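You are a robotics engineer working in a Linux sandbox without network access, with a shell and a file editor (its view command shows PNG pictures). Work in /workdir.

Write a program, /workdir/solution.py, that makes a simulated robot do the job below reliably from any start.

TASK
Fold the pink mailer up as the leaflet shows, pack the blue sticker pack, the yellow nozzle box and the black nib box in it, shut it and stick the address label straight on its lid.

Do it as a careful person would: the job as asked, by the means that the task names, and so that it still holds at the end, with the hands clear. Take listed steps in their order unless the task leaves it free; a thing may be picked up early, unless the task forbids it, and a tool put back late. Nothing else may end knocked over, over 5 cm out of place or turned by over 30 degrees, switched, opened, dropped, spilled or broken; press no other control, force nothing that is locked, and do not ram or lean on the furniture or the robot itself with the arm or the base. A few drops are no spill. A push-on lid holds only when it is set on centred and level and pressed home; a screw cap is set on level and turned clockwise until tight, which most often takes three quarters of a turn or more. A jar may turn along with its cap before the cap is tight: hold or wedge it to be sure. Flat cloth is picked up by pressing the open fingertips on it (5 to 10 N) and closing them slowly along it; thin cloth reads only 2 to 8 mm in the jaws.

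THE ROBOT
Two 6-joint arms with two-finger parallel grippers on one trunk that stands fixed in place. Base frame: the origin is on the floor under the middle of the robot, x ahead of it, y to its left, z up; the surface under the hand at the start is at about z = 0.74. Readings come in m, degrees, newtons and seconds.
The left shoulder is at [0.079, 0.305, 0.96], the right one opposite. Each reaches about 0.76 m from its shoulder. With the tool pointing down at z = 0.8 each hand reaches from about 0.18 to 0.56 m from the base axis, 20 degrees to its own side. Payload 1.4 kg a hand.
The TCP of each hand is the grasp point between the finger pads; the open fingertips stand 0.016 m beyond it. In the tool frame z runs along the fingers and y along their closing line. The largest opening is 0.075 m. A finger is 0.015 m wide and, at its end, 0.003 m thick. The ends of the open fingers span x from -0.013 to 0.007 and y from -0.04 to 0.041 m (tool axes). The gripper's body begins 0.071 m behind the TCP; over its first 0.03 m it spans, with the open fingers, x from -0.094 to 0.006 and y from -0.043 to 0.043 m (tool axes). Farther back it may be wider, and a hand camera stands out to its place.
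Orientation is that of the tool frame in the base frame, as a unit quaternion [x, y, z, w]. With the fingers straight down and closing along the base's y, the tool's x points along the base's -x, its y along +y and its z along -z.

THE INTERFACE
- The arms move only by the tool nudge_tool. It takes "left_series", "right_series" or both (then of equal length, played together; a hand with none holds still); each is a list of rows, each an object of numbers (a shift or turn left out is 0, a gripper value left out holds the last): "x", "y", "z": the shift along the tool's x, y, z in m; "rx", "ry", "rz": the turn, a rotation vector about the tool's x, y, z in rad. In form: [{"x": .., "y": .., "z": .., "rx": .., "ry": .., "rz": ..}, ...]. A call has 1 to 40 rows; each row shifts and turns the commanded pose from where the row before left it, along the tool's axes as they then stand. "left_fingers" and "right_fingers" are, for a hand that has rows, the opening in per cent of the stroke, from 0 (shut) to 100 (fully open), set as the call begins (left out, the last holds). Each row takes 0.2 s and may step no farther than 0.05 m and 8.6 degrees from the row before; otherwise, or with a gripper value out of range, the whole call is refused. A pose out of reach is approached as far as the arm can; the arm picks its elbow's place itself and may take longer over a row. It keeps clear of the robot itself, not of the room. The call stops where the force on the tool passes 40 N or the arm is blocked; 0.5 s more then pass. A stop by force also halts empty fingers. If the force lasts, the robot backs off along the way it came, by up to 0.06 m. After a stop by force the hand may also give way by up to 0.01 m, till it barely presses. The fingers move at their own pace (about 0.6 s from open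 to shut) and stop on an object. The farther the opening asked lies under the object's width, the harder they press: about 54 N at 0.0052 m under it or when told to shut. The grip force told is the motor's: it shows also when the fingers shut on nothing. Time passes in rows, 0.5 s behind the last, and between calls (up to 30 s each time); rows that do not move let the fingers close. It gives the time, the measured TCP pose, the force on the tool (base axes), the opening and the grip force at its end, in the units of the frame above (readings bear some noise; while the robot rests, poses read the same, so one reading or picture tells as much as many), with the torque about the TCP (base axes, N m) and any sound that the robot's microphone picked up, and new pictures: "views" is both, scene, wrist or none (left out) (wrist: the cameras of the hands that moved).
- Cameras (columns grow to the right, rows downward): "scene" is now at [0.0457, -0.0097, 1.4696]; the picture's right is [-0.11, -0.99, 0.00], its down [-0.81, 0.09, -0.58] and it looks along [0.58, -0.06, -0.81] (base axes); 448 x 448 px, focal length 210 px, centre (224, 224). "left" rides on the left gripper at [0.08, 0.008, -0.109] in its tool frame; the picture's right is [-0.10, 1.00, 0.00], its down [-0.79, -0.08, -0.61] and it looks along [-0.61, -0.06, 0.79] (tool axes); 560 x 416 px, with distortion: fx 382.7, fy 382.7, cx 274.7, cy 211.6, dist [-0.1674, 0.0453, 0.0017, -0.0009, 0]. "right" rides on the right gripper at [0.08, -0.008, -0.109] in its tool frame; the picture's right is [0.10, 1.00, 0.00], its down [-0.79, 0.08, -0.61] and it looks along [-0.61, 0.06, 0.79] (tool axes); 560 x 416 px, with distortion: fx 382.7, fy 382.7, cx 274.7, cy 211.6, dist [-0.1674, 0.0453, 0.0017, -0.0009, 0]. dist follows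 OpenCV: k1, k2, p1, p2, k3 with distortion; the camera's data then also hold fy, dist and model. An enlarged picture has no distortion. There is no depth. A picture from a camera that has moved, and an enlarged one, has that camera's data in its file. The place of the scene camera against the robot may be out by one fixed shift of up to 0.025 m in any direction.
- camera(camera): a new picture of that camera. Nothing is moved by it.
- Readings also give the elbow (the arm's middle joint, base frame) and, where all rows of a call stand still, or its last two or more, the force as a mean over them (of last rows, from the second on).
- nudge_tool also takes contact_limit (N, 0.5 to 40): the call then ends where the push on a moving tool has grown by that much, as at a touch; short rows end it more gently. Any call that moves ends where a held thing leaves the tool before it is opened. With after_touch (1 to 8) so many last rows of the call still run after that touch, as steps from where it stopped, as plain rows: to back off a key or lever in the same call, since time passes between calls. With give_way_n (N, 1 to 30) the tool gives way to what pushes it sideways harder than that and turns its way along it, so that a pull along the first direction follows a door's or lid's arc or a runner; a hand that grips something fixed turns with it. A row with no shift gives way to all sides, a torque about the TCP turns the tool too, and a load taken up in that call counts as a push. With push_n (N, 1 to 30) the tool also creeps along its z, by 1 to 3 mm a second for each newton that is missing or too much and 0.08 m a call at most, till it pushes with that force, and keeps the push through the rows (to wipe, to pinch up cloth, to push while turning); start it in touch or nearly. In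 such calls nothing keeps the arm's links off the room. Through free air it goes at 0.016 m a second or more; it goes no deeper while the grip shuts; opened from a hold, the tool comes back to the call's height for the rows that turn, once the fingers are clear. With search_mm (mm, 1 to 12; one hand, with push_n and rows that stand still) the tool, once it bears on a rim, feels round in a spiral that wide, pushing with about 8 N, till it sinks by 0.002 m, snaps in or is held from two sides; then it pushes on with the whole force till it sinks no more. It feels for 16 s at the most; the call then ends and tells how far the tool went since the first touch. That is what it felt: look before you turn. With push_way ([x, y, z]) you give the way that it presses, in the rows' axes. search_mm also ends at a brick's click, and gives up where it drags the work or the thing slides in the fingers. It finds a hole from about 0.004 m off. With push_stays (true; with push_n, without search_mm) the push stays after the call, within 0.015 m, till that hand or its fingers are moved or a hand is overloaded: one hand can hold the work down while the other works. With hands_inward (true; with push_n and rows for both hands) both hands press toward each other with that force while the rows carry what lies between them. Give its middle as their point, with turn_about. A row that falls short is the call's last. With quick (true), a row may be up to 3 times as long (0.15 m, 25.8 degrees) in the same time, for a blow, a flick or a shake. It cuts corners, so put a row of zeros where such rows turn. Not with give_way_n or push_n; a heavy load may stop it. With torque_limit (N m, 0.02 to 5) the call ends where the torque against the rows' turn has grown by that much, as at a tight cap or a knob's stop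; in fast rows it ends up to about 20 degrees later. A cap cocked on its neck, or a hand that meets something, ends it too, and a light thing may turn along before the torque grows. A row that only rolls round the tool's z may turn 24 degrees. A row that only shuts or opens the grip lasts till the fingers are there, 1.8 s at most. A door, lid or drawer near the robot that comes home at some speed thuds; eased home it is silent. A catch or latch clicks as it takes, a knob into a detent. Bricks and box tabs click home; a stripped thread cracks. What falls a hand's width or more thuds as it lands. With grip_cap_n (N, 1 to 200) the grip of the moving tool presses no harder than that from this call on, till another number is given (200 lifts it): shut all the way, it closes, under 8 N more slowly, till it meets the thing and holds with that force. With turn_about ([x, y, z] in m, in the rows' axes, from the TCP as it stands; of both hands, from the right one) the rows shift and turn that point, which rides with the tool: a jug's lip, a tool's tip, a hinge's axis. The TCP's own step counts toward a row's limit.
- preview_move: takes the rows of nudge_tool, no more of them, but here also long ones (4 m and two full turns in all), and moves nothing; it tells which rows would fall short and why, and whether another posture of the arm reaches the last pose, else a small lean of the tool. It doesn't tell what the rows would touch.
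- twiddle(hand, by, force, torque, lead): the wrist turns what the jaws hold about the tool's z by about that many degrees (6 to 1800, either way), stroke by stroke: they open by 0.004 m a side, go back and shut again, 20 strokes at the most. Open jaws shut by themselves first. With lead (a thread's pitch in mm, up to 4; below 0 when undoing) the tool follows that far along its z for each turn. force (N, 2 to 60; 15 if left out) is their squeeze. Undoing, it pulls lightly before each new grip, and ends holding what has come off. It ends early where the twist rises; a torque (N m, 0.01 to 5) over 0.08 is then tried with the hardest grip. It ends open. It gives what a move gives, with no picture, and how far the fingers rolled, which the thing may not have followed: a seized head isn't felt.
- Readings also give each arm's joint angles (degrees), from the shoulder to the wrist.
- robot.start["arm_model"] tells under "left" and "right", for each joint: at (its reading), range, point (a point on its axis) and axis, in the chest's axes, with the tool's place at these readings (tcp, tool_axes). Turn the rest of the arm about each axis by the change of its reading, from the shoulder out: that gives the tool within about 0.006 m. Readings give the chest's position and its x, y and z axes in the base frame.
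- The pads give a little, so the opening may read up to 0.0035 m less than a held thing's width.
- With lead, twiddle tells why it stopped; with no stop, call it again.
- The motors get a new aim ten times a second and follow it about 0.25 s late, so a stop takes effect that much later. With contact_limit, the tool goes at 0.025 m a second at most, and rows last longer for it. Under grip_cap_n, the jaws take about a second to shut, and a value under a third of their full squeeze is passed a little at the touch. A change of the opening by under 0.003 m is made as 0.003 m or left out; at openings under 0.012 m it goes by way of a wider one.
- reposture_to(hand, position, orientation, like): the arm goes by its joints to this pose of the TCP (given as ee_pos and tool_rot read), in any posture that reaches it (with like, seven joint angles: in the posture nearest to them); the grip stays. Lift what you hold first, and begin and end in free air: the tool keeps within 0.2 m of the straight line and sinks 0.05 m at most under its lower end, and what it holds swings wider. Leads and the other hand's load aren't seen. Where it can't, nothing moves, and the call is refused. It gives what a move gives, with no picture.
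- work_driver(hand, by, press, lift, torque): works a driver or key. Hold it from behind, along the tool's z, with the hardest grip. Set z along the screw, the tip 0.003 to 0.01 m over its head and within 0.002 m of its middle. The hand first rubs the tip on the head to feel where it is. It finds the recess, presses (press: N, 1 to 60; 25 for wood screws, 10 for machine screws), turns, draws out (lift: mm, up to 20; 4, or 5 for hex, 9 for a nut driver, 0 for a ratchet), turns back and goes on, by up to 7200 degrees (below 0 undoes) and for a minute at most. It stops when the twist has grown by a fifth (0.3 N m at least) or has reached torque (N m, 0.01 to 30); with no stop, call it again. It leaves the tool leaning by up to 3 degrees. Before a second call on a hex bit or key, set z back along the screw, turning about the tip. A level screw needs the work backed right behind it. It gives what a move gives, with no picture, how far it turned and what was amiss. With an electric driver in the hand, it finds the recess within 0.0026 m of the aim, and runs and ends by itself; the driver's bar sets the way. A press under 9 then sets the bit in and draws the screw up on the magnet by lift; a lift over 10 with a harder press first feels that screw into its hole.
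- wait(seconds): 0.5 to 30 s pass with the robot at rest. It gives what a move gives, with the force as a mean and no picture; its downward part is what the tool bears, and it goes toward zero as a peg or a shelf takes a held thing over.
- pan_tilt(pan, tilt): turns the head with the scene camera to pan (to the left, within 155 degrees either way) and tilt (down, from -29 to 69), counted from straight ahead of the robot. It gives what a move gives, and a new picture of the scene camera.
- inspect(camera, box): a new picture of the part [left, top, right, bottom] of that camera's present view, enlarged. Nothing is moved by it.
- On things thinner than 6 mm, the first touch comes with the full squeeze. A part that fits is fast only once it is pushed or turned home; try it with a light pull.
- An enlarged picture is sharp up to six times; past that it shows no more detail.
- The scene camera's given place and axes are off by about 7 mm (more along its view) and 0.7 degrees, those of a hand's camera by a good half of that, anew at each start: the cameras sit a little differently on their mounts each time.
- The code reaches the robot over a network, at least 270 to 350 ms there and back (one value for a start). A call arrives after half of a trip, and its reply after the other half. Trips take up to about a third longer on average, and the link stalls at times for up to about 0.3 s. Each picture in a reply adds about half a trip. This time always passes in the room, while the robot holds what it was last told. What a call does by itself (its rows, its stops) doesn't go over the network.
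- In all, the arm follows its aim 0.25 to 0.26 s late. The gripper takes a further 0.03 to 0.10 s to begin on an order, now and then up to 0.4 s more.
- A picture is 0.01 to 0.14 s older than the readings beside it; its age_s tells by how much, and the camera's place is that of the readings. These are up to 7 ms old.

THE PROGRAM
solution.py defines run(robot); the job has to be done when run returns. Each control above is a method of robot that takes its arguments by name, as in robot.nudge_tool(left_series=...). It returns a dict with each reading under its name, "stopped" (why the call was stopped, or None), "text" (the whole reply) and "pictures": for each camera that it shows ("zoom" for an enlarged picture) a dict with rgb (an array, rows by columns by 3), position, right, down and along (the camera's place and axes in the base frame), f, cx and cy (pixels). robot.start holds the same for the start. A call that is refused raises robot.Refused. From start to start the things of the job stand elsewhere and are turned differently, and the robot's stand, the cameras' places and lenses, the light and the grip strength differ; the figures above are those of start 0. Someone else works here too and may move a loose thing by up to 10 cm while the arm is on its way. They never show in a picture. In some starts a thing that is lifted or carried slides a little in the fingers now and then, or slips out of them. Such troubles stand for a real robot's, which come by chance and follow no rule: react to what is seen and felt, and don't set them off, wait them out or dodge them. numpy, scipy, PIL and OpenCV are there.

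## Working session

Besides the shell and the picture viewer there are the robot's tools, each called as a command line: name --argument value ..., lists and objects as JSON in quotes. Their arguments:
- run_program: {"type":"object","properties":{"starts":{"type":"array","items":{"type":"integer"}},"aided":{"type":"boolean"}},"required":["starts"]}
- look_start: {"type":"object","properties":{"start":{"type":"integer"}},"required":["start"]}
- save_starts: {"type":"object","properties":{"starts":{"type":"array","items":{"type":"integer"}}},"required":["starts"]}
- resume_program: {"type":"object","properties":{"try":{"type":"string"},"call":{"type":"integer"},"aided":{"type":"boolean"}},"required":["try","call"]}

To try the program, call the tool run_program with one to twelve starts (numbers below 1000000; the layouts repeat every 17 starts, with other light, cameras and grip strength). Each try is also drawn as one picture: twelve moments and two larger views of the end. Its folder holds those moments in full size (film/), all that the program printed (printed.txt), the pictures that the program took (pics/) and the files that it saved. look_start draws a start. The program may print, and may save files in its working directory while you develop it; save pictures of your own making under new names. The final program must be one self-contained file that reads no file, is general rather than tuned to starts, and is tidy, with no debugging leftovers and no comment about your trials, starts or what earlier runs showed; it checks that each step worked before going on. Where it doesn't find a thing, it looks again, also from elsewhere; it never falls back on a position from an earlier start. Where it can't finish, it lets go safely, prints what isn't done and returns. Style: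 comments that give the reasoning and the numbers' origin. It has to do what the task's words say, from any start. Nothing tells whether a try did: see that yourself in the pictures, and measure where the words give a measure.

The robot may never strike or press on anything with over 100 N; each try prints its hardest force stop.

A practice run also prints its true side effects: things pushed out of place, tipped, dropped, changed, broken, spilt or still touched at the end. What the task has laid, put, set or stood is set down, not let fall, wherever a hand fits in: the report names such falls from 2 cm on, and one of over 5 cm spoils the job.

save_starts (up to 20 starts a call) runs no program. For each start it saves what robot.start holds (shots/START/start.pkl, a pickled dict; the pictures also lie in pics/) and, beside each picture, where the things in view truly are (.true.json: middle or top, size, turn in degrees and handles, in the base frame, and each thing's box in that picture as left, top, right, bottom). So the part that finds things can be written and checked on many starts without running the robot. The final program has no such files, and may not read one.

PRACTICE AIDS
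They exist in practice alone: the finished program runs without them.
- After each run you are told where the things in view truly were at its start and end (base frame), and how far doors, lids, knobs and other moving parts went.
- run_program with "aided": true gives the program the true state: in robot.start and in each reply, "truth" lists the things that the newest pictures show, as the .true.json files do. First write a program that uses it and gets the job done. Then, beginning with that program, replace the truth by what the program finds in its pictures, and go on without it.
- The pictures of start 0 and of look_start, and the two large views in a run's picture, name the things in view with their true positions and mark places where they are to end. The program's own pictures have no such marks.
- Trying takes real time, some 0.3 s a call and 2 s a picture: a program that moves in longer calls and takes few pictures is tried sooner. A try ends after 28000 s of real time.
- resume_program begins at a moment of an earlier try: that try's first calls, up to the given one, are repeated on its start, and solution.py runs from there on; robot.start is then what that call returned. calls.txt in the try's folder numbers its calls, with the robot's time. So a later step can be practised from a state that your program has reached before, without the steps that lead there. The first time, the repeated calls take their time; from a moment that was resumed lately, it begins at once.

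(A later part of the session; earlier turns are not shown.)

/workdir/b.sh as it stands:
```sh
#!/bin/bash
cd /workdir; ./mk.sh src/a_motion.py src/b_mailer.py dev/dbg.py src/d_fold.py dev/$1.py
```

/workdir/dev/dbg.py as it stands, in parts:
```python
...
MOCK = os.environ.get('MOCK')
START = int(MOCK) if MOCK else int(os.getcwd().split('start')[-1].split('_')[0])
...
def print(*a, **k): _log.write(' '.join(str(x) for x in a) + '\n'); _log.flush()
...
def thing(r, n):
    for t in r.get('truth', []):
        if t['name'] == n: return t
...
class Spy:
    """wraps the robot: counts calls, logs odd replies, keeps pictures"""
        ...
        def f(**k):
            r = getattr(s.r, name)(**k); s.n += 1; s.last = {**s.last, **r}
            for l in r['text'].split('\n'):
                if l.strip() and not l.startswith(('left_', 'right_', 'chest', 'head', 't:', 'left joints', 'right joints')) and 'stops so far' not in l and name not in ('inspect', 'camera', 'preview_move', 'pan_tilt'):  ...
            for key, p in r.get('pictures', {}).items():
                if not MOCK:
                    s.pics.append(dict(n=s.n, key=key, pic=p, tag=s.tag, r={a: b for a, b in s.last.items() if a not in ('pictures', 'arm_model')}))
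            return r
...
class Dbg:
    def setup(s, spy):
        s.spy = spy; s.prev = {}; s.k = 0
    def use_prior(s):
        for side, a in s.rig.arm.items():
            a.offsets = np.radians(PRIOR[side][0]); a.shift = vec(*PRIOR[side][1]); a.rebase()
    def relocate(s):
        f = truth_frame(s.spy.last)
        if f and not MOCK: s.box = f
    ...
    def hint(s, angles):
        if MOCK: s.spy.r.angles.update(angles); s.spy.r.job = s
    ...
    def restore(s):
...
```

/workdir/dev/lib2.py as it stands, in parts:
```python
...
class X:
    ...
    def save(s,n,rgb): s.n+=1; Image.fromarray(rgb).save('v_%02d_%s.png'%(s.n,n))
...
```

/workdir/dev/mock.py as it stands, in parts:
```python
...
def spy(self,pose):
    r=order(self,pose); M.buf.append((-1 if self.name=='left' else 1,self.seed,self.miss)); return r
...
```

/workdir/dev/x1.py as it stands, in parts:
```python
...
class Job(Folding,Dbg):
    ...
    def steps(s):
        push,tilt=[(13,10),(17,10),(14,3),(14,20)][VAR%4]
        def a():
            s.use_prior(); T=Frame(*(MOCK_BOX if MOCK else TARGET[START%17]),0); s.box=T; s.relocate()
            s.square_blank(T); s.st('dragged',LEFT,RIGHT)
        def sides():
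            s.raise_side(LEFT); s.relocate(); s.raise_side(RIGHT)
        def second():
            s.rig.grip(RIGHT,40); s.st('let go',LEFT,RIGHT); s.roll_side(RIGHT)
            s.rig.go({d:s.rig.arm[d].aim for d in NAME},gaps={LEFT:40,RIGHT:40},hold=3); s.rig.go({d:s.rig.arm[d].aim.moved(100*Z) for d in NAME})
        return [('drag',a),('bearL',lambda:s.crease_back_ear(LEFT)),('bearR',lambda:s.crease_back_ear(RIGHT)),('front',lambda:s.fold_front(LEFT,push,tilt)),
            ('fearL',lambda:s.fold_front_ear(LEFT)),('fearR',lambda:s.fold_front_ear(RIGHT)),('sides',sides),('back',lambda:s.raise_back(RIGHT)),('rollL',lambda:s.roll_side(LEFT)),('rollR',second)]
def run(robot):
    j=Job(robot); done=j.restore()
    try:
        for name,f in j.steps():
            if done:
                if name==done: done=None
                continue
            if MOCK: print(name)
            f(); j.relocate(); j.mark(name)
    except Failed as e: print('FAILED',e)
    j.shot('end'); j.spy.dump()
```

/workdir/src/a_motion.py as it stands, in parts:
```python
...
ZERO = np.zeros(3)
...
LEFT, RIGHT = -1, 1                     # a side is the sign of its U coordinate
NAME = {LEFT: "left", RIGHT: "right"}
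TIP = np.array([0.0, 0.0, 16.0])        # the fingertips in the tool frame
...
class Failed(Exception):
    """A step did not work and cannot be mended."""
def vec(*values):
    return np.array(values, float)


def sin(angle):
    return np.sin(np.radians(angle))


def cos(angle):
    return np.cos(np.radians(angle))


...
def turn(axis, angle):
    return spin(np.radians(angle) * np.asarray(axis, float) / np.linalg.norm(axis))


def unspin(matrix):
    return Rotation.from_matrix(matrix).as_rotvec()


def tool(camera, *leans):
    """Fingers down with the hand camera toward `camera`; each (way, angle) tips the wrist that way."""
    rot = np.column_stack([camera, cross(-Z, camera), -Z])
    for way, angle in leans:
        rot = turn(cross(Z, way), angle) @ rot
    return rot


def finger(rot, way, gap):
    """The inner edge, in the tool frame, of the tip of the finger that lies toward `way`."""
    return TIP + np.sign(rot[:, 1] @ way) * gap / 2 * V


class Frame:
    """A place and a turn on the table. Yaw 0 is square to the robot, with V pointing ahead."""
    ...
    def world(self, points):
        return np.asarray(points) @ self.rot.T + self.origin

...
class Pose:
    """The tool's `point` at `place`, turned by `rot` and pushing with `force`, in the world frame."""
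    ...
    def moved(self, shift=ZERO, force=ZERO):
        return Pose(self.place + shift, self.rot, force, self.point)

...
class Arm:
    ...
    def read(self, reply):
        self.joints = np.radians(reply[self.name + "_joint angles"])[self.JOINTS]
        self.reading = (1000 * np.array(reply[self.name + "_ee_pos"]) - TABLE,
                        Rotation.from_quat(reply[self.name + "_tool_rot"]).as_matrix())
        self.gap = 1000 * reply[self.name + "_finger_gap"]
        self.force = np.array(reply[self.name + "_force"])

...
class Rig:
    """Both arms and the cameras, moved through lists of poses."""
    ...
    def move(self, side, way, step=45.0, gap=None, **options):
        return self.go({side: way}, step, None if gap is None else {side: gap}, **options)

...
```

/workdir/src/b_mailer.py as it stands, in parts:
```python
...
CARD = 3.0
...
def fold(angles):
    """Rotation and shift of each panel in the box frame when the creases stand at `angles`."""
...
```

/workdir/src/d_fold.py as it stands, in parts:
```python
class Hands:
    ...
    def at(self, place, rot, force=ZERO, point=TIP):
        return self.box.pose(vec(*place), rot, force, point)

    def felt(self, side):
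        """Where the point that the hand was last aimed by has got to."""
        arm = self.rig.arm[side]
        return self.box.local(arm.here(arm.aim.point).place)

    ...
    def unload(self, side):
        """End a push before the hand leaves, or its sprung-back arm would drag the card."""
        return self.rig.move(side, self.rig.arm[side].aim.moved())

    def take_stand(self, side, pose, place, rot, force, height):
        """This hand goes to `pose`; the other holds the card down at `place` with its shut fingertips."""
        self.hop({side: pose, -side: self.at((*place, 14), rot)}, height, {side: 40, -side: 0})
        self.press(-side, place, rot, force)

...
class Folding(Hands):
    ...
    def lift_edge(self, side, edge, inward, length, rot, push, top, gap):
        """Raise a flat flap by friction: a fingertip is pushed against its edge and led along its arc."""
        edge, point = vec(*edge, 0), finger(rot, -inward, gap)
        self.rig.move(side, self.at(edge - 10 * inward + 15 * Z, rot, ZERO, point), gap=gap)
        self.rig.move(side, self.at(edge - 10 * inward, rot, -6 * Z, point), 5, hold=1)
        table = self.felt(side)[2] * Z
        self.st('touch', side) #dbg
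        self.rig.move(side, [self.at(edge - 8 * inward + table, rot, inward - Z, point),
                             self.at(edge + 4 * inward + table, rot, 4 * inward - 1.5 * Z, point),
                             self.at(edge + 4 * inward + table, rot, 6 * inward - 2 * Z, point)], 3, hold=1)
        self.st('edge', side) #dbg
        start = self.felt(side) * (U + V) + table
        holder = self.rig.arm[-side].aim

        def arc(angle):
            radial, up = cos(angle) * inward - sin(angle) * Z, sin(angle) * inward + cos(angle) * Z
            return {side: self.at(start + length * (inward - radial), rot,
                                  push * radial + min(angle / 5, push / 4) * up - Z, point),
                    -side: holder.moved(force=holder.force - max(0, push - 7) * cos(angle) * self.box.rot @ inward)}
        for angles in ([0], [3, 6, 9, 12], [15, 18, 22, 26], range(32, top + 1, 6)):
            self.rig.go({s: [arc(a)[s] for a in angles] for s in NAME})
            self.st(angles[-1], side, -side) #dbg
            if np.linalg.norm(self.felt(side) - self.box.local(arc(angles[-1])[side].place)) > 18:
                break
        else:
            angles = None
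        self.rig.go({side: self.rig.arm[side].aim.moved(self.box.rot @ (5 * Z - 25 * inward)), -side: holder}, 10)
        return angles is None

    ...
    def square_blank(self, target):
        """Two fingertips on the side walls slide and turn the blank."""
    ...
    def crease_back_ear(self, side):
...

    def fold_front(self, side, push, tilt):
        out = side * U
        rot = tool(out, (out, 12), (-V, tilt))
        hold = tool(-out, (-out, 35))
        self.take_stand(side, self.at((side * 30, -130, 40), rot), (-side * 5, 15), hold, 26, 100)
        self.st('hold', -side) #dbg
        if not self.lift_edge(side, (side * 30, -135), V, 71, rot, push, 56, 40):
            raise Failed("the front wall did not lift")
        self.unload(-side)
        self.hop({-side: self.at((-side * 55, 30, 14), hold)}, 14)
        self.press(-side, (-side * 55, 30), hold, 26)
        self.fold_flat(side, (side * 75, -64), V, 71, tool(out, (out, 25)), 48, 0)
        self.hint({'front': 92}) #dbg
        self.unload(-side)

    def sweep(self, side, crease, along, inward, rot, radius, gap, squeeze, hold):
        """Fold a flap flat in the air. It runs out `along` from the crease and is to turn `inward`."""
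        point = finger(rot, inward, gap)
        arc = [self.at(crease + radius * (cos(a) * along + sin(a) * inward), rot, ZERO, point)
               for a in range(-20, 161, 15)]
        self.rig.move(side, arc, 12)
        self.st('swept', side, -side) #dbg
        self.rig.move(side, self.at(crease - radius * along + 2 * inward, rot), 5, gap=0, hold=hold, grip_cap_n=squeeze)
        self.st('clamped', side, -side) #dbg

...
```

View /workdir/runs/022_start92/film/05_31s.png

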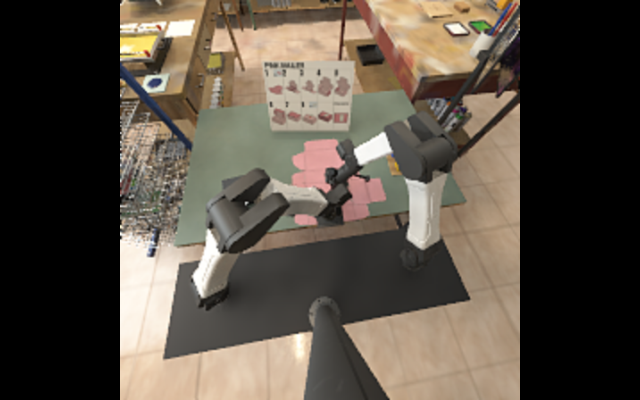

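```bash
cd /workdir; cat > /tmp/e.py <<'EOF'
import pickle,json,numpy as np,cv2
def top(p,z,xs,ys):
    X,Y=np.meshgrid(xs,ys,indexing='ij'); d=np.stack([X,Y,0*X+z],-1)-p['position']; w=d@p['along']
    return cv2.remap(p['rgb'],(p['cx']+p['f']*(d@p['right'])/w).astype('f4'),(p['cy']+p['f']*(d@p['down'])/w).astype('f4'),cv2.INTER_CUBIC)
for s in range(17):
    st=pickle.load(open(f'shots/{s}/start.pkl','rb')); p=st['pictures']['scene']
    T=json.load(open(f'shots/{s}/pics/000_scene.true.json'))['things']
    xs=np.arange(0.10,0.40,0.001); ys=np.arange(-.25,.25,0.004)
    im=top(p,.74,xs,ys).astype(float); g=(im[...,1]-(im[...,0]+im[...,2])/2)/(im.sum(-1)+30)
    m=(g>0.015).mean(1); e=xs[np.argmax(m>0.15)]
    b=[t for t in T if t['name']=='pink mailer'][0]
    print(s,'edge %.3f'%e,b['centre'][:2],b['yaw'],np.round(st['arm_model']['left']['point'][0],3),np.round(st['chest position'],3),np.round(st['left_ee_pos'],2),np.round(st['right_ee_pos'],2))
EOF
python3 /tmp/e.py; ls runs/022_start92/film | head -3
```

```text
0 edge 0.193 [0.367, -0.044] -120.0 [ 0.06   0.3   -0.041] [0.   0.   0.96] [0.31 0.38 0.95] [ 0.31 -0.25  1.  ]
1 edge 0.181 [0.328, 0.081] -114.0 [ 0.06   0.3   -0.041] [0.   0.   0.96] [0.26 0.09 1.01] [ 0.3  -0.15  1.01]
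2 edge 0.211 [0.381, -0.048] -55.0 [ 0.06   0.3   -0.041] [ 0.   -0.    0.96] [ 0.27 -0.02  0.96] [ 0.28 -0.28  0.99]
3 edge 0.213 [0.352, -0.058] -109.0 [ 0.06   0.3   -0.041] [ 0.   -0.    0.96] [ 0.27 -0.01  0.96] [ 0.19 -0.53  0.99]
4 edge 0.324 [0.465, 0.008] -58.0 [ 0.06   0.3   -0.041] [-0.   -0.    0.96] [0.27 0.05 0.96] [ 0.27 -0.58  0.96]
5 edge 0.199 [0.411, -0.052] -107.0 [ 0.06   0.3   -0.041] [0.   0.   0.96] [0.31 0.37 0.95] [ 0.22 -0.62  0.96]
6 edge 0.178 [0.387, -0.163] -116.0 [ 0.06   0.3   -0.041] [-0.    0.    0.96] [ 0.27 -0.04  0.96] [ 0.31 -0.44  0.96]
7 edge 0.255 [0.413, -0.044] -105.0 [ 0.06   0.3   -0.041] [0.   0.   0.96] [0.31 0.38 0.96] [ 0.26 -0.3   0.96]
8 edge 0.240 [0.434, -0.065] -124.0 [ 0.06   0.3   -0.041] [-0.   -0.    0.96] [0.27 0.03 0.96] [ 0.23 -0.61  0.96]
9 edge 0.226 [0.432, -0.023] -64.0 [ 0.06   0.3   -0.041] [-0.    0.    0.96] [0.3  0.39 0.98] [ 0.24 -0.61  0.96]
10 edge 0.218 [0.387, 0.051] -78.0 [ 0.06   0.3   -0.041] [ 0.   -0.    0.96] [0.27 0.06 1.01] [ 0.3  -0.26  1.01]
11 edge 0.214 [0.403, 0.12] -89.0 [ 0.06   0.3   -0.041] [-0.    0.    0.96] [0.32 0.1  0.96] [ 0.34 -0.2   0.96]
12 edge 0.204 [0.398, 0.026] -108.0 [ 0.06   0.3   -0.041] [-0.   -0.    0.96] [0.29 0.41 0.96] [ 0.27 -0.59  0.96]
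13 edge 0.196 [0.394, 0.025] -138.0 [ 0.06   0.3   -0.041] [-0.   -0.    0.96] [0.3  0.41 0.95] [ 0.3  -0.26  0.96]
14 edge 0.240 [0.415, 0.064] -97.0 [ 0.06   0.3   -0.041] [ 0.   -0.    0.96] [0.29 0.42 0.95] [ 0.28 -0.57  0.96]
15 edge 0.197 [0.388, -0.054] -129.0 [ 0.06   0.3   -0.041] [ 0.   -0.    0.96] [0.31 0.36 0.95] [ 0.17 -0.54  0.99]
16 edge 0.202 [0.396, -0.112] -76.0 [ 0.06   0.3   -0.041] [0.   0.   0.96] [0.32 0.35 0.95] [ 0.16 -0.54  0.98]
00_0s.png
01_6s.png
02_15s.png
```

View /workdir/runs/022_start92/film.png

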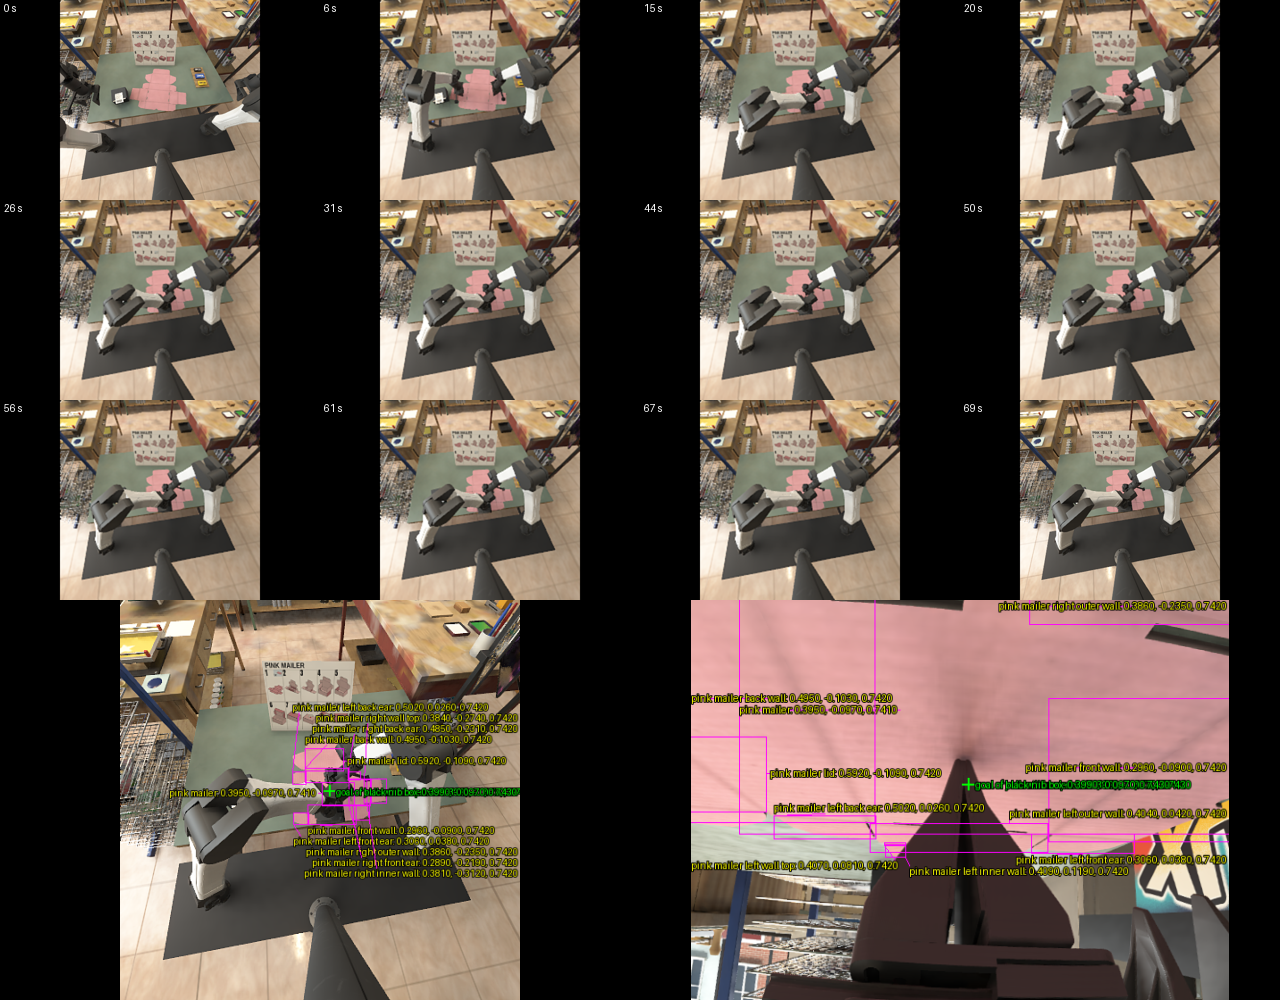

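```bash
cd /workdir; cat >> /tmp/e.py <<'EOF'
print()
for s in (0,7,11,6):
    st=pickle.load(open(f'shots/{s}/start.pkl','rb')); p=st['pictures']['scene']
    for z in (.86,.88,.9):
        xs=np.arange(-0.1,0.25,0.001); im=top(p,z,xs,np.arange(.08,.12,0.004)).astype(float).mean((1,2))
        d=im<70; ys=np.arange(-.6,.6,.002); im2=top(p,z,np.arange(.0,.02,.004),ys).astype(float).mean((0,2))<70
        i=np.where(np.diff(d.astype(int)))[0]; j=np.where(np.diff(im2.astype(int)))[0]; print(s,z,np.round(xs[i],3),np.round(ys[j],2))
EOF
python3 /tmp/e.py | tail -12
```

```text
0 0.9 [0.143 0.159 0.162] [-0.51 -0.41  0.29  0.29  0.3   0.44]
7 0.86 [-0.077 -0.046  0.155] [-0.42  0.26  0.51]
7 0.88 [-0.072 -0.041  0.152] [-0.41  0.21  0.21  0.24  0.24  0.24  0.49]
7 0.9 [-0.067 -0.037  0.148] [-0.4   0.2   0.2   0.23  0.47]
11 0.86 [0.17  0.186 0.19 ] [-0.54 -0.42  0.26  0.26  0.27  0.28  0.28  0.44  0.44  0.55]
11 0.88 [0.166 0.182 0.185] [-0.52 -0.41  0.02  0.03  0.24  0.24  0.24  0.25  0.25  0.25  0.26  0.26
  0.26  0.27  0.27  0.43  0.43  0.53]
11 0.9 [0.162 0.177 0.181] [-0.5  -0.39  0.02  0.03  0.23  0.23  0.23  0.24  0.26  0.26  0.26  0.41
  0.41  0.51]
6 0.86 [-0.082 -0.081  0.03   0.129  0.152  0.154] [-0.42  0.    0.47]
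6 0.88 [-0.079 -0.078  0.029  0.124  0.148  0.15 ] [-0.41  0.    0.46]
6 0.9 [-0.075 -0.074  0.028  0.118  0.144  0.146] [-0.4   0.    0.44]
```

```bash
cd /workdir
sed -i 's/^TRUNK=.*/TRUNK=[col.cyl((0,0,-700),(0,0,700),45),col.box((-50,140),(-420,420),(140,162))]/' dev/mock.py
python3 - <<'EOF'
import re
p='/workdir/src/d_fold.py'; s=open(p).read()
a=s.index('    def fold_front(self'); b=s.index('    def sweep(self')
s=s[:a]+'''    def start_front(self, side):
        """The front wall is too stiff to lift by friction, so its ear is raised a little as a handle."""
        out, ear = side * U, ("front ear", side)
        rot = tool(-V, (out, 12), (V, 8))
        self.take_stand(side, self.at((side * 160, -95, 40), rot), (-side * 10, -40), tool(-V, (-out, 25)), 22, 100)
        self.st('hold', -side) #dbg
        if not self.lift_edge(side, (side * 159.5, -95), -out, 60, rot, 9, 44, 40):
            raise Failed("the front ear did not lift")
        self.st('ear up') #dbg
        rot, gap = tool(-V, (out, 45)), 24

        def under(angle, gap):
            """The lower finger's face carries the ear's edge 20 mm from its tip."""
            return self.at((side * (101 + 60 * cos(angle)), -104, 60 * sin(angle)), rot, ZERO, finger(rot, out, gap) - 20 * Z)
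        self.rig.move(side, [under(15, gap).moved(self.box.rot @ (30 * out + 40 * Z)), under(15, gap).moved(self.box.rot @ (22 * out))], 25, gap=gap)
        self.rig.move(side, [under(a, gap) for a in (15, 25, 35, 45)], 8)
        self.st('under', side) #dbg
        self.rig.move(side, under(45, 3), gap=0, hold=2, grip_cap_n=200)
        self.st('pinched', side, -side) #dbg
        held = under(45, 3)

        def swung(angle):
            about, crease = turn(self.box.rot @ -U, angle), self.box.world(vec(0, -64, CARD / 2))
            return Pose(crease + about @ (held.place - crease), turn(self.box.rot @ -U, 0.8 * angle) @ held.rot, ZERO, held.point)
        for a in (8, 16, 24, 32, 40, 50, 44, 36, 28, 20): #dbg
            self.rig.move(side, swung(a), hold=2) #dbg
            self.st(a, side, -side) #dbg
        self.rig.move(side, swung(18), gap=gap, hold=2)
        self.rig.move(side, [swung(18).moved(self.box.rot @ (30 * out - 5 * Z)), swung(18).moved(self.box.rot @ (45 * out + 70 * Z))], 20)
        self.hint({'front': 20, ear: 18}) #dbg
        self.st('released', side) #dbg
        self.unload(-side)

    def fold_front(self, side):
        out = side * U
        rot, hold, gap = tool(out, (out, 20)), tool(-out, (-out, 30)), 0
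        self.take_stand(side, self.at((side * 70, -152, 45), rot), (-side * 50, 30), hold, 24, 100)

        def at_edge(angle):
            return self.at((side * 70, -68 - 71 * cos(angle), 71 * sin(angle) - 14), rot, 3 * V)
        self.rig.move(side, [self.at((side * 70, -152, 8), rot), at_edge(18)], 10, gap=gap)
        self.st('at edge', side, -side) #dbg
        self.rig.move(side, [at_edge(a) for a in range(26, 91, 8)])
        self.st('up', side, -side) #dbg

        def on_arc(angle):
            return self.at((side * 70, -64 - 54 * cos(angle), 3 + 54 * sin(angle)), rot)
        for a in range(100, 171, 14): #dbg
            self.rig.move(side, on_arc(a), hold=2) #dbg
            self.st(a, side, -side) #dbg
        self.rig.move(side, self.at((side * 70, -10, 8), rot, -12 * Z), hold=2)
        self.st('flat', side, -side) #dbg
        self.rig.move(side, [on_arc(a) for a in (150, 120, 90)] + [self.at((side * 70, -90, 57), rot), self.at((side * 70, -90, 105), rot)], 25)
        self.hint({'front': 92}) #dbg
        self.st('rest', side) #dbg
        self.unload(-side)

'''+s[b:]
s=s.replace("for angles in ([0], [3, 6, 9, 12], [15, 18, 22, 26], range(32, top + 1, 6)):","for angles in ([0, 4, 8, 12, 16, 21, 26, *range(32, top + 1, 6)],):")
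open(p,'w').write(s)
p='/workdir/dev/x1.py'; s=open(p).read()
s=s.replace("('bearL',lambda:s.crease_back_ear(LEFT)),('bearR',lambda:s.crease_back_ear(RIGHT)),('front',lambda:s.fold_front(LEFT,push,tilt)),","('front0',lambda:s.start_front(RIGHT)),('front',lambda:s.fold_front(RIGHT)),")
s=s.replace("('sides',sides)","('bearL',lambda:s.crease_back_ear(LEFT)),('bearR',lambda:s.crease_back_ear(RIGHT)),('sides',sides)")
s=s.replace("def run(robot):\n    j=Job(robot); done=j.restore()","""def probe(j):
    a=j.rig.arm[RIGHT]
    for nm,rot,z,x0 in (('down',tool(-V),5,330),('down',tool(-V),40,330),('down',tool(-V),80,330),('down',tool(-V),150,330),('out45',tool(-V,(U,45)),20,300),('camout',tool(U),5,250),('camout20',tool(U,(U,20)),5,250),('camout',tool(U),60,250)):
        R=Frame(0,0,0).rot@rot; p0,R0=a.reading; p=vec(x0,-120,z)-R@TIP
        rows=[np.r_[R0.T@(p-p0)/1000,unspin(R0.T@R)]]+[np.r_[R.T@vec(-.01,0,0),0,0,0]]*14
        t=j.spy.preview_move(right_series=[dict(zip(('x','y','z','rx','ry','rz'),map(float,r))) for r in rows])['text']
        print(nm,z,x0,t[:150].replace('\\n',' '))
def run(robot):
    j=Job(robot); done=j.restore()
    if not MOCK and not done: probe(j)""")
open(p,'w').write(s)
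EOF
./b.sh x1; python3 dev/mock.py 7 390,-110; echo; python3 dev/mock.py 1 330,0
```

```text
drag
front0
  50 joint=4(r4) card=6(r:plate/('inner', 1))
front
  128 arms=24(plate/f-b)
  142 arms=18(plate/f-b)
  170 arms=16(f-b/f-b)
  flat arms=15(f-b/f-b)
  rest arms=17(plate/f-b)
fearL
  wall held plates=0(r:f+b/front)
  clamped plates=0(l:f+b/front)
fearR
  wall held plates=0(l:f+b/front)
  clamped plates=0(r:f-b/front)
bearL
  hold card=0(r:cam/front)
  62 card=0(r:cam/front)
bearR
  hold card=0(r:cam/front)
  62 card=0(l:cam/front)
sides
  hold card=0(l:cam/front)
back
  ear held card=7(l:plate/('front ear', -1))
rollL
  ready card=7(l:plate/('front ear', -1))
  0 plates=0(l:f+b/('front ear', -1))
rollR
  0 plates=0(r:f+b/('front ear', 1))
time 267

drag
  lag joint=4(r4)
front0
  hold trunk=0(r:cam/1)
  ear up trunk=1(r:cam/1)
  under trunk=0(r:cam/1)
  16 trunk=4(r:cam/1)
  24 trunk=19(r:cam/1)
  50 card=6(r:plate/('inner', 1))
  20 trunk=11(r:cam/1)
  released trunk=7(r:cam/1)
front
  at edge trunk=0(r:f+b/1)
  up trunk=0(r:plate/1)
  128 arms=24(plate/f-b)
  142 arms=18(plate/f-b)
  170 arms=16(f-b/f-b)
  flat arms=15(f-b/f-b)
  rest arms=17(plate/f-b)
fearL
  wall held plates=0(r:f+b/front) trunk=17(l:f-b/1)
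  clamped plates=0(l:f+b/front)
fearR
  wall held plates=0(l:f+b/front) trunk=17(r:f+b/1)
  clamped plates=0(r:f-b/front)
bearL
  hold card=0(r:cam/front)
  62 card=0(r:cam/front)
bearR
  hold card=0(r:cam/front)
  62 card=0(l:cam/front)
sides
  hold card=0(l:cam/front)
back
  ear held card=7(l:plate/('front ear', -1)) trunk=6(l:cam/1)
  up arms=20(m5/m5)
rollL
  ready arms=8(f-b/m5) card=7(l:plate/('front ear', -1)) trunk=6(l:cam/1)
  up trunk=2(l:cam/1)
  L trunk=0(l:cam/1)
  0 plates=0(l:f+b/('front ear', -1)) trunk=0(l:cam/1)
rollR
  ready trunk=10(r:cam/1)
  up trunk=2(r:cam/1)
  L trunk=0(r:cam/1)
  0 plates=0(r:f+b/('front ear', 1)) trunk=0(r:cam/1)
time 266
```

```bash
cd /workdir; python3 - <<'EOF'
p='/workdir/dev/x1.py'; s=open(p).read()
s=s.replace("('bearL',lambda:s.crease_back_ear(LEFT)),('bearR',lambda:s.crease_back_ear(RIGHT)),('sides',sides)","('sides',sides)")
s=s.replace("('front0'","('bearL',lambda:s.crease_back_ear(LEFT)),('bearR',lambda:s.crease_back_ear(RIGHT)),('front0'")
open(p,'w').write(s)
EOF
./b.sh x1; python3 dev/mock.py 7 390,-110 | head -30
```

```text
drag
bearL
bearR
front0
  50 joint=4(r4) card=6(r:plate/('inner', 1))
front
  128 arms=24(plate/f-b)
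  142 arms=18(plate/f-b)
  170 arms=16(f-b/f-b)
  flat arms=15(f-b/f-b)
  rest arms=17(plate/f-b)
fearL
  wall held plates=0(r:f+b/front)
  clamped plates=0(l:f+b/front)
fearR
  wall held plates=0(l:f+b/front)
  clamped plates=0(r:f-b/front)
sides
back
  ear held card=7(l:plate/('front ear', -1))
rollL
  ready card=7(l:plate/('front ear', -1))
  0 plates=0(l:f+b/('front ear', -1))
rollR
  0 plates=0(r:f+b/('front ear', 1))
time 267
```

run_program --starts '[143]' --aided true

```text
start 143: the program ran to its end; ended at 292 s after 142 calls; force stops 0; side effects: mo box left inner is still touched; picture: runs/023_start143/film.png
truly, at the start (base frame, m): pink mailer middle [0.413, -0.045, 0.741], turned -105.0 degrees; blue sticker pack middle [0.563, -0.487, 0.756], turned 85.0 degrees; pink mailer inside top [0.417, -0.046, 0.743], turned -105.0 degrees; yellow nozzle box middle [0.478, -0.481, 0.756], turned 85.0 degrees; black nib box middle [0.648, -0.494, 0.756], turned 85.0 degrees; address label middle [0.404, 0.274, 0.815], turned -82.0 degrees; label feeder middle [0.442, 0.279, 0.777], turned -82.0 degrees; pink mailer left inner wall middle [0.469, 0.164, 0.741], turned to 0.0 degrees (shut 90.0, open 0.0); pink mailer left front ear middle [0.352, 0.105, 0.741], turned to -0.0 degrees (shut 90.0, open 0.0); pink mailer left wall top middle [0.459, 0.127, 0.741], turned to 0.0 degrees (shut 90.0, open 0.0); pink mailer left outer wall middle [0.449, 0.09, 0.741], turned to 0.0 degrees (shut 90.0, open 0.0); order goods board middle [0.563, -0.487, 0.744], turned 85.0 degrees; pink mailer right inner wall middle [0.356, -0.253, 0.741], turned to 0.0 degrees (shut 90.0, open 0.0)
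truly, at the end (base frame, m): pink mailer middle [0.352, -0.087, 0.754], turned -87.0 degrees; blue sticker pack middle [0.563, -0.487, 0.756], turned 85.0 degrees; pink mailer inside top [0.356, -0.087, 0.755], turned -87.0 degrees; yellow nozzle box middle [0.478, -0.481, 0.756], turned 85.0 degrees; black nib box middle [0.648, -0.494, 0.756], turned 85.0 degrees; address label middle [0.404, 0.274, 0.815], turned -82.0 degrees; pink mailer left inner wall middle [0.369, 0.007, 0.864], turned to -13.7 degrees (shut 90.0, open 0.0); pink mailer left wall top middle [0.362, 0.006, 0.826], turned to 1.7 degrees (shut 90.0, open 0.0); pink mailer left outer wall middle [0.354, 0.011, 0.789], turned to 98.7 degrees (shut 90.0, open 0.0); pink mailer right front ear middle [0.268, -0.218, 0.791], turned to 22.8 degrees (shut 90.0, open 0.0); pink mailer right outer wall middle [0.358, -0.226, 0.754], turned to 0.3 degrees (shut 90.0, open 0.0); pink mailer right wall top middle [0.36, -0.265, 0.755], turned to -0.2 degrees (shut 90.0, open 0.0); pink mailer right back ear middle [0.453, -0.182, 0.771], turned to 90.6 degrees (shut 90.0, open 0.0); pink mailer right inner wall middle [0.364, -0.302, 0.764], turned to 14.8 degrees (shut 90.0, open 0.0); pink mailer left front ear middle [0.252, 0.037, 0.78], turned to 0.0 degrees (shut 90.0, open 0.0); pink mailer left back ear middle [0.442, 0.046, 0.743], turned to 0.8 degrees (shut 90.0, open 0.0)
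truly, parts that move: pink mailer left inner wall turns from 90 (shut) to 0 (open) degrees: 0 at the start, -50.8 to 60 on the way, -13.7 at the end; pink mailer left front ear turns from 90 (shut) to 0 (open) degrees: -0 at the start, -0 to -0 on the way, 0 at the end; pink mailer left wall top turns from 90 (shut) to 0 (open) degrees: 0 at the start, -11.1 to 16.4 on the way, 1.7 at the end; pink mailer left outer wall turns from 90 (shut) to 0 (open) degrees: 0 at the start, 0 to 139.8 on the way, 98.7 at the end; pink mailer right inner wall turns from 90 (shut) to 0 (open) degrees: 0 at the start, 0 to 45.5 on the way, 14.8 at the end; pink mailer right outer wall turns from 90 (shut) to 0 (open) degrees: 0 at the start, 0 to 0.3 on the way, 0.3 at the end; pink mailer right wall top turns from 90 (shut) to 0 (open) degrees: 0 at the start, -0.9 to 13 on the way, -0.2 at the end; pink mailer right back ear turns from 90 (shut) to 0 (open) degrees: 0 at the start, 0 to 172 on the way, 90.6 at the end
```

```bash
cd /workdir; cut -c1-200 runs/023_start143/log.txt | head -90
```

```text
down 5 330 every row is in reach
down 40 330 every row is in reach
down 80 330 every row is in reach
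down 150 330 every row is in reach
out45 20 300 right hand would fall short: row 5, 6, 7, 8, 9, 10, 11, 12, 13, 14, 15 (row 5: the arm would meet the robot's body; short by 0.006 m and 0.0 degrees; 
camout 5 250 right hand would fall short: row 4, 5, 6, 7, 8, 9, 10, 11, 12, 13, 14, 15 (row 4: the arm would meet the robot's body; short by 0.008 m and 0.0 degree
camout20 5 250 right hand would fall short: row 4, 5, 6, 7, 8, 9, 10, 11, 12, 13, 14, 15 (row 4: the arm would meet the robot's body; short by 0.008 m and 0.0 degree
camout 60 250 right hand would fall short: row 5, 6, 7, 8, 9, 10, 11, 12, 13, 14, 15 (row 5: the arm would meet the robot's body; short by 0.013 m and 0.0 degrees; 
[11] lag l(-59,-55,2.0)F(-2,2,6)g0 r(197,46,1.4)F(-0,-3,4)g0  |55,-5 y11 t0
[12] lag l(-56,-58,2.1)F(-0,7,3)g0 r(197,46,1.2)F(1,-3,5)g0  |55,-6 y11 t0
[13] dragged l(-135,-18,32.2)F(-0,1,-3)g0 r(137,16,32.1)F(0,0,-3)g0  |-12,3 y-4 t0
== drag: call 13 t=15
[15] hold r(28,40,-1.0)F(0,1,20)g0 
[17] touch l(-172,91,0.4)F(3,9,6)g40 
[18] edge l(-156,91,1.2)F(-4,6,3)g40 
[19] 62 l(-108,92,50.7)F(-0,-1,1)g40 r(26,41,-0.4)F(3,-0,19)g0 
[21] before l(-170,92,13.4)F(-0,-1,1)g0 
[22] flat l(-66,89,4.1)F(4,6,6)g0 r(27,41,-0.8)F(1,-1,21)g0 
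[23] rest l(-130,92,95.0)F(-2,-1,-1)g0 
== bearL: call 24 t=41
[26] hold l(-30,40,-1.7)F(1,1,21)g0 
[28] touch r(171,92,-0.4)F(0,-3,6)g40 
[29] edge r(158,91,-0.2)F(7,-1,5)g40 
[30] 62 r(131,90,50.3)F(6,-1,6)g40 l(-28,41,-0.8)F(-3,-2,22)g0 Rbe=57
[32] before r(170,92,12.6)F(1,-0,1)g0 Rbe=26
[33] flat r(64,91,6.4)F(2,-4,12)g0 l(-29,40,-1.2)F(-1,-1,22)g0 Rbe=172
[34] rest r(130,92,96.1)F(-0,-1,-2)g0 Rbe=91
== bearR: call 35 t=67
[37] hold l(-14,-41,-0.8)F(-1,-1,19)g0 
[39] touch r(169,-91,-1.3)F(1,-0,6)g40 
[40] edge r(158,-92,-1.3)F(7,1,4)g40 
[41] 44 r(143,-91,38.9)F(6,-0,2)g40 l(-14,-41,-0.5)F(-2,1,18)g0 Rfe=42
[42] ear up Rfe=16
[44] under r(144,-103,40.5)F(-0,-3,1)g24 Rfe=45
[45] pinched r(144,-103,41.1)F(0,-0,2)g2 l(-14,-41,-0.7)F(-1,1,18)g0 
[46] 8 r(144,-99,45.6)F(1,-4,-0)g2 l(-14,-41,-0.8)F(-2,1,19)g0 fW=6
[47] 16 r(145,-91,49.5)F(-0,-5,-1)g2 l(-14,-41,-0.8)F(-1,1,17)g0 fW=13
[48] 24 r(144,-85,52.8)F(1,-5,0)g2 l(-14,-41,-0.8)F(-1,1,18)g0 Rfe=46 fW=19
[49] 32 r(145,-78,55.1)F(-0,-5,1)g2 l(-13,-40,-0.8)F(-1,1,17)g0 fW=25
[50] 40 r(146,-71,56.6)F(1,-4,0)g2 l(-13,-40,-0.8)F(-1,1,18)g0 fW=32
[51] 50 r(146,-62,57.9)F(0,-6,1)g2 l(-13,-40,-0.6)F(-1,1,17)g0 fW=40 |1,2 y0 t0
[52] 44 r(145,-67,57.5)F(2,2,-1)g2 l(-13,-40,-0.6)F(-1,1,17)g0 fW=35 |1,2 y0 t0
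[53] 36 r(146,-74,56.2)F(2,2,-0)g2 l(-13,-40,-0.6)F(-1,1,18)g0 fW=29 |1,2 y0 t0
[54] 28 r(145,-81,54.0)F(2,2,-1)g2 l(-13,-40,-0.6)F(-3,-0,17)g0 fW=22 |1,2 y0 t0
[55] 20 r(145,-87,51.0)F(2,2,-1)g2 l(-13,-40,-0.6)F(-2,1,19)g0 fW=15 |1,2 y0 t0
[57] released r(187,-88,122.3)F(-1,-0,-2)g24 Rfe=23 |1,2 y0 t0
== front0: call 58 t=110
[61] at edge r(67,-134,9.2)F(1,-5,2)g0 l(-54,26,-0.0)F(-1,-1,22)g0 
[62] up r(66,-55,58.5)F(1,-3,0)g0 l(-53,27,-0.2)F(-1,-1,23)g0  |2,4 y2 t0
[63] 100 r(70,-53,55.9)F(0,-2,1)g0 l(-53,27,-0.2)F(-1,-0,22)g0  |2,4 y2 t0
[64] 114 r(70,-41,51.7)F(0,-3,0)g0 l(-53,27,-0.2)F(-1,-0,21)g0  |2,4 y2 t0
[65] 128 r(70,-31,44.7)F(1,-2,1)g0 l(-53,27,-0.2)F(0,-1,23)g0  |2,4 y2 t0
[66] 142 r(70,-21,35.4)F(-0,-3,1)g0 l(-53,27,-0.1)F(-2,-1,22)g0  |2,4 y2 t0
[67] 156 r(70,-14,24.6)F(0,-2,1)g0 l(-53,27,-0.2)F(-0,-1,23)g0  |2,4 y2 t0
[68] 170 r(70,-11,11.9)F(-0,-1,2)g0 l(-53,27,-0.2)F(-1,0,22)g0  |2,4 y2 t0
[69] flat r(74,-16,2.8)F(-1,-0,1)g0 l(-53,27,-0.2)F(-1,-0,22)g0  |2,4 y2 t0
[70] rest r(69,-90,102.8)F(-0,-1,-2)g0  |2,4 y2 t0
== front: call 71 t=137
[73] wall held r(60,-64,47.7)F(1,-1,0)g0 
[74] swept l(-67,-53,42.1)F(0,1,1)g52 r(60,-64,47.8)F(0,-0,-0)g0 
[75] clamped l(-65,-62,42.4)F(4,4,-2)g30 r(60,-64,47.8)F(1,-0,1)g0 
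[78] ear l(-64,-63,98.9)F(-0,1,-2)g52 
== fearL: call 78 t=154
[80] wall held l(-63,-63,49.9)F(-0,-0,1)g0 
[81] swept r(65,-51,41.4)F(-0,3,-2)g53 l(-63,-64,49.4)F(-1,-1,2)g0 
[82] clamped r(62,-62,41.3)F(-0,0,1)g29 l(-63,-64,49.3)F(0,-0,1)g0 
[85] ear r(62,-61,99.6)F(0,1,-2)g52 
== fearR: call 85 t=170
[87] hold r(15,-8,-0.4)F(-0,2,18)g0 
[89] touch l(-262,0,-1.4)F(0,0,1)g40 
[90] edge l(-246,1,-1.1)F(-5,1,3)g40 
[91] 62 l(-212,1,60.2)F(-8,-4,5)g40 r(13,-8,-0.5)F(2,0,19)g0 Li=45 Lt=15
[93] before l(-253,-1,12.2)F(-0,-4,7)g0 Li=18 Lt=1
[94] 60 l(-168,-0,100.5)F(-1,1,-0)g0 r(13,-8,-0.6)F(0,1,18)g0 Li=49 Lo=29 Lt=16
[95] 110 l(-61,0,103.1)F(-4,-4,2)g0 r(13,-8,-0.6)F(0,-0,19)g0 Li=60 Lo=78
[96] rest l(-200,0,159.3)F(1,1,-2)g0 Li=29 Lo=36 Lt=5
[99] hold l(-17,-10,-0.7)F(0,1,20)g0 
[101] touch r(260,3,-1.0)F(-1,0,6)g40 
[102] edge r(249,2,-0.8)F(8,4,5)g40 
[103] 62 r(216,2,59.1)F(6,-1,5)g40 l(-15,-10,-0.6)F(-1,0,22)g0 Ri=46 Rt=13
[105] before r(252,1,10.4)F(0,1,2)g19 Ri=12 Rt=-1
[106] 60 r(162,1,101.3)F(2,4,-2)g0 l(-16,-10,-0.7)F(0,1,21)g0 Ri=14
[107] 110 r(61,-0,100.7)F(-0,0,1)g0 l(-16,-10,-0.7)F(-1,1,20)g0 
[108] rest r(199,1,158.8)F(0,3,-1)g0 
== sides: call 109 t=230
[112] ear held r(100,104,40.6)F(0,-5,-0)g3 l(-34,-10,0.5)F(-1,-2,22)g0 
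[113] 30 r(102,85,52.2)F(2,8,-9)g3 l(-33,-13,0.5)F(-2,-0,23)g0 bW=13 |2,-4 y-2 t1
[114] 60 r(109,58,56.3)F(4,8,-8)g4 l(-31,-17,0.8)F(-2,-3,25)g0 Rbe=94 bW=24 |6,-11 y-6 t2
[117] up r(113,39,52.1)F(4,3,7)g2 l(-30,-18,0.2)F(-1,-3,22)g0 Rbe=91 bW=38 |7,-15 y-8 t0
== back: call 118 t=251
```

```bash
cd /workdir; cat > dev/x2.py <<'EOF'
TARGET={7:(410,-110)}
class Job(Folding,Dbg):
    def __init__(s,robot):
        spy=Spy(robot); s.setup(spy); s.rig=Rig(spy); s.scene0=robot.start.get('pictures',{}).get('scene'); s.hint({})
    def ang(s,n='front wall'):
        t=thing(s.spy.last,'pink mailer '+n)
        return t['now'] if t else -1
    def zoom(s,side,tag,pt):
        if MOCK: return
        c=s.spy.start['pictures'][NAME[side]]; p0=1000*np.array(s.spy.start[NAME[side]+'_ee_pos']); R0=Rotation.from_quat(s.spy.start[NAME[side]+'_tool_rot']).as_matrix()
        d=p0+R0@pt-1000*np.array(c['position']); z=d@c['along']; x=c['cx']+c['f']*(d@c['right'])/z; y=c['cy']+c['f']*(d@c['down'])/z
        r=s.spy.inspect(camera=NAME[side],box=[int(x-45),int(y-45),int(x+45),int(y+45)])
        s.k+=1; Image.fromarray(r['pictures']['zoom']['rgb']).save('z_%02d_%s.png'%(s.k,tag))
    def lift(self, side, al, lean, push, D, pic):
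        out=side*U; rot=tool(out,(out,lean),(-V,al)); inward=V; length=71; gap=40
        edge, point = vec(side*45,-135,0), finger(rot, -inward, gap)
        self.rig.move(side, [self.at(edge - 12 * inward + 22 * Z, rot, ZERO, point),self.at(edge - 10 * inward + 8 * Z, rot, ZERO, point)], gap=gap)
        self.rig.move(side, self.at(edge - 10 * inward, rot, -6 * Z, point), 5, hold=1)
        table = self.felt(side)[2] * Z
        self.rig.move(side, [self.at(edge - 8 * inward + table, rot, inward - Z, point),
                             self.at(edge + 4 * inward + table, rot, 4 * inward - D/2 * Z, point),
                             self.at(edge + 4 * inward + table, rot, 6 * inward - D * Z, point)], 3, hold=1)
        e=self.felt(side); start = e * (U + V) + table
        if pic: self.zoom(side,f'{side}_{al}_{lean}_e',point)
        def arc(angle):
            radial, up = cos(angle) * inward - sin(angle) * Z, sin(angle) * inward + cos(angle) * Z
            return self.at(start + length * (inward - radial), rot, push * radial + min(angle / 5, 2) * up - D*Z*(angle==0), point)
        o=[]
        for A in ([0,3,6],[9,12],[14]):
            self.rig.move(side,[arc(a) for a in A],hold=1); f=self.felt(side); F=self.box.rot.T@self.rig.arm[side].force
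            o.append('%.1f(z%.1f v%.0f N%.0f)'%(71*sin(self.ang()),f[2]-table[2],f[1],-F[1]))
            if pic and A[0]==0: self.zoom(side,f'{side}_{al}_{lean}_6',point)
            if f[1]-e[1]>10: break
        print(NAME[side][0],al,lean,push,D,'tab %.1f e(%.1f,%.1f)'%(table[2],e[1],e[2]-table[2]),*o)
        self.rig.move(side, self.rig.arm[side].aim.moved(self.box.rot @ (8 * Z - 16 * inward)), 15)
def run(robot):
    s=Job(robot); s.use_prior(); T=Frame(*(MOCK_BOX if MOCK else TARGET[START%17]),0); s.box=T; s.relocate()
    s.square_blank(T); s.relocate()
    for side in (RIGHT,LEFT):
        out=side*U
        s.take_stand(side, s.at((side * 45, -130, 40), tool(out)), (-side * 35, 5), tool(-out, (-out, 35)), 24, 100)
        for i,t in enumerate([(10,0,9,4),(0,0,9,4),(-6,0,9,4),(20,0,9,4),(4,10,9,4),(4,-8,9,4),(4,0,5,4),(4,0,9,9),(4,0,9,1)]):
            s.relocate(); s.lift(side,*t,i<2)
        s.unload(-side)
EOF
./b.sh x2; python3 dev/mock.py 7 410,-110 | tail -3
```

```text
l 4 0 9 9 tab 0.0 e(-131.0,-0.0) -1.2(z7.4 v-131 N-1) -1.2(z14.8 v-129 N-1) -1.2(z17.2 v-129 N-1)
l 4 0 9 1 tab 0.0 e(-131.0,-0.0) -1.2(z7.4 v-131 N-1) -1.2(z14.8 v-129 N-1) -1.2(z17.2 v-129 N-1)
time 222
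```

run_program --starts '[143]' --aided true

```text
start 143: the program ran to its end; ended at 184 s after 128 calls; force stops 1, the hardest at 46 N; side effects: none; picture: runs/024_start143/film.png
truly, at the start (base frame, m): pink mailer middle [0.413, -0.045, 0.741], turned -105.0 degrees; blue sticker pack middle [0.563, -0.487, 0.756], turned 85.0 degrees; pink mailer inside top [0.417, -0.046, 0.743], turned -105.0 degrees; yellow nozzle box middle [0.478, -0.481, 0.756], turned 85.0 degrees; black nib box middle [0.648, -0.494, 0.756], turned 85.0 degrees; address label middle [0.404, 0.274, 0.815], turned -82.0 degrees; label feeder middle [0.442, 0.279, 0.777], turned -82.0 degrees; pink mailer left inner wall middle [0.469, 0.164, 0.741], turned to 0.0 degrees (shut 90.0, open 0.0); pink mailer left front ear middle [0.352, 0.105, 0.741], turned to -0.0 degrees (shut 90.0, open 0.0); pink mailer left wall top middle [0.459, 0.127, 0.741], turned to 0.0 degrees (shut 90.0, open 0.0); pink mailer left outer wall middle [0.449, 0.09, 0.741], turned to 0.0 degrees (shut 90.0, open 0.0); order goods board middle [0.563, -0.487, 0.744], turned 85.0 degrees; pink mailer right inner wall middle [0.356, -0.253, 0.741], turned to 0.0 degrees (shut 90.0, open 0.0)
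truly, at the end (base frame, m): pink mailer middle [0.43, -0.095, 0.741], turned -89.0 degrees; pink mailer inside top [0.434, -0.095, 0.743], turned -89.0 degrees; address label middle [0.404, 0.274, 0.815], turned -82.0 degrees; pink mailer front wall middle [0.331, -0.097, 0.742], turned to 0.0 degrees (shut 90.0, open 0.0); pink mailer right front ear middle [0.334, -0.226, 0.742], turned to 0.1 degrees (shut 90.0, open 0.0); pink mailer left outer wall middle [0.428, 0.044, 0.742], turned to 0.0 degrees (shut 90.0, open 0.0); pink mailer back wall middle [0.53, -0.093, 0.741], turned to -0.0 degrees (shut 90.0, open 0.0); pink mailer right outer wall middle [0.433, -0.234, 0.742], turned to 0.0 degrees (shut 90.0, open 0.0); pink mailer left front ear middle [0.33, 0.032, 0.742], turned to 0.0 degrees (shut 90.0, open 0.0); pink mailer left back ear middle [0.526, 0.035, 0.742], turned to 0.0 degrees (shut 90.0, open 0.0); pink mailer left wall top middle [0.427, 0.083, 0.742], turned to 0.1 degrees (shut 90.0, open 0.0); pink mailer right wall top middle [0.433, -0.273, 0.742], turned to 0.0 degrees (shut 90.0, open 0.0); pink mailer left inner wall middle [0.427, 0.121, 0.742], turned to -0.0 degrees (shut 90.0, open 0.0); pink mailer right inner wall middle [0.434, -0.311, 0.742], turned to -0.0 degrees (shut 90.0, open 0.0); pink mailer lid middle [0.628, -0.092, 0.742], turned to 0.0 degrees (shut 90.0, open 0.0); pink mailer left lid wing middle [0.626, 0.027, 0.742], turned to 0.1 degrees (shut 90.0, open 0.0)
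truly, parts that move: pink mailer left inner wall turns from 90 (shut) to 0 (open) degrees: 0 at the start, 0 to 0 on the way, -0 at the end; pink mailer left front ear turns from 90 (shut) to 0 (open) degrees: -0 at the start, -0 to -0 on the way, 0 at the end; pink mailer left wall top turns from 90 (shut) to 0 (open) degrees: 0 at the start, 0 to 0.2 on the way, 0.1 at the end; pink mailer left outer wall turns from 90 (shut) to 0 (open) degrees: 0 at the start, 0 to 0.1 on the way, 0 at the end; pink mailer right inner wall turns from 90 (shut) to 0 (open) degrees: 0 at the start, 0 to 0 on the way, -0 at the end; pink mailer right outer wall turns from 90 (shut) to 0 (open) degrees: 0 at the start, 0 to 0.2 on the way, 0 at the end; pink mailer right wall top turns from 90 (shut) to 0 (open) degrees: 0 at the start, 0 to 0.1 on the way, 0 at the end; pink mailer right back ear turns from 90 (shut) to 0 (open) degrees: 0 at the start, 0 to 0.2 on the way, 0.2 at the end
```

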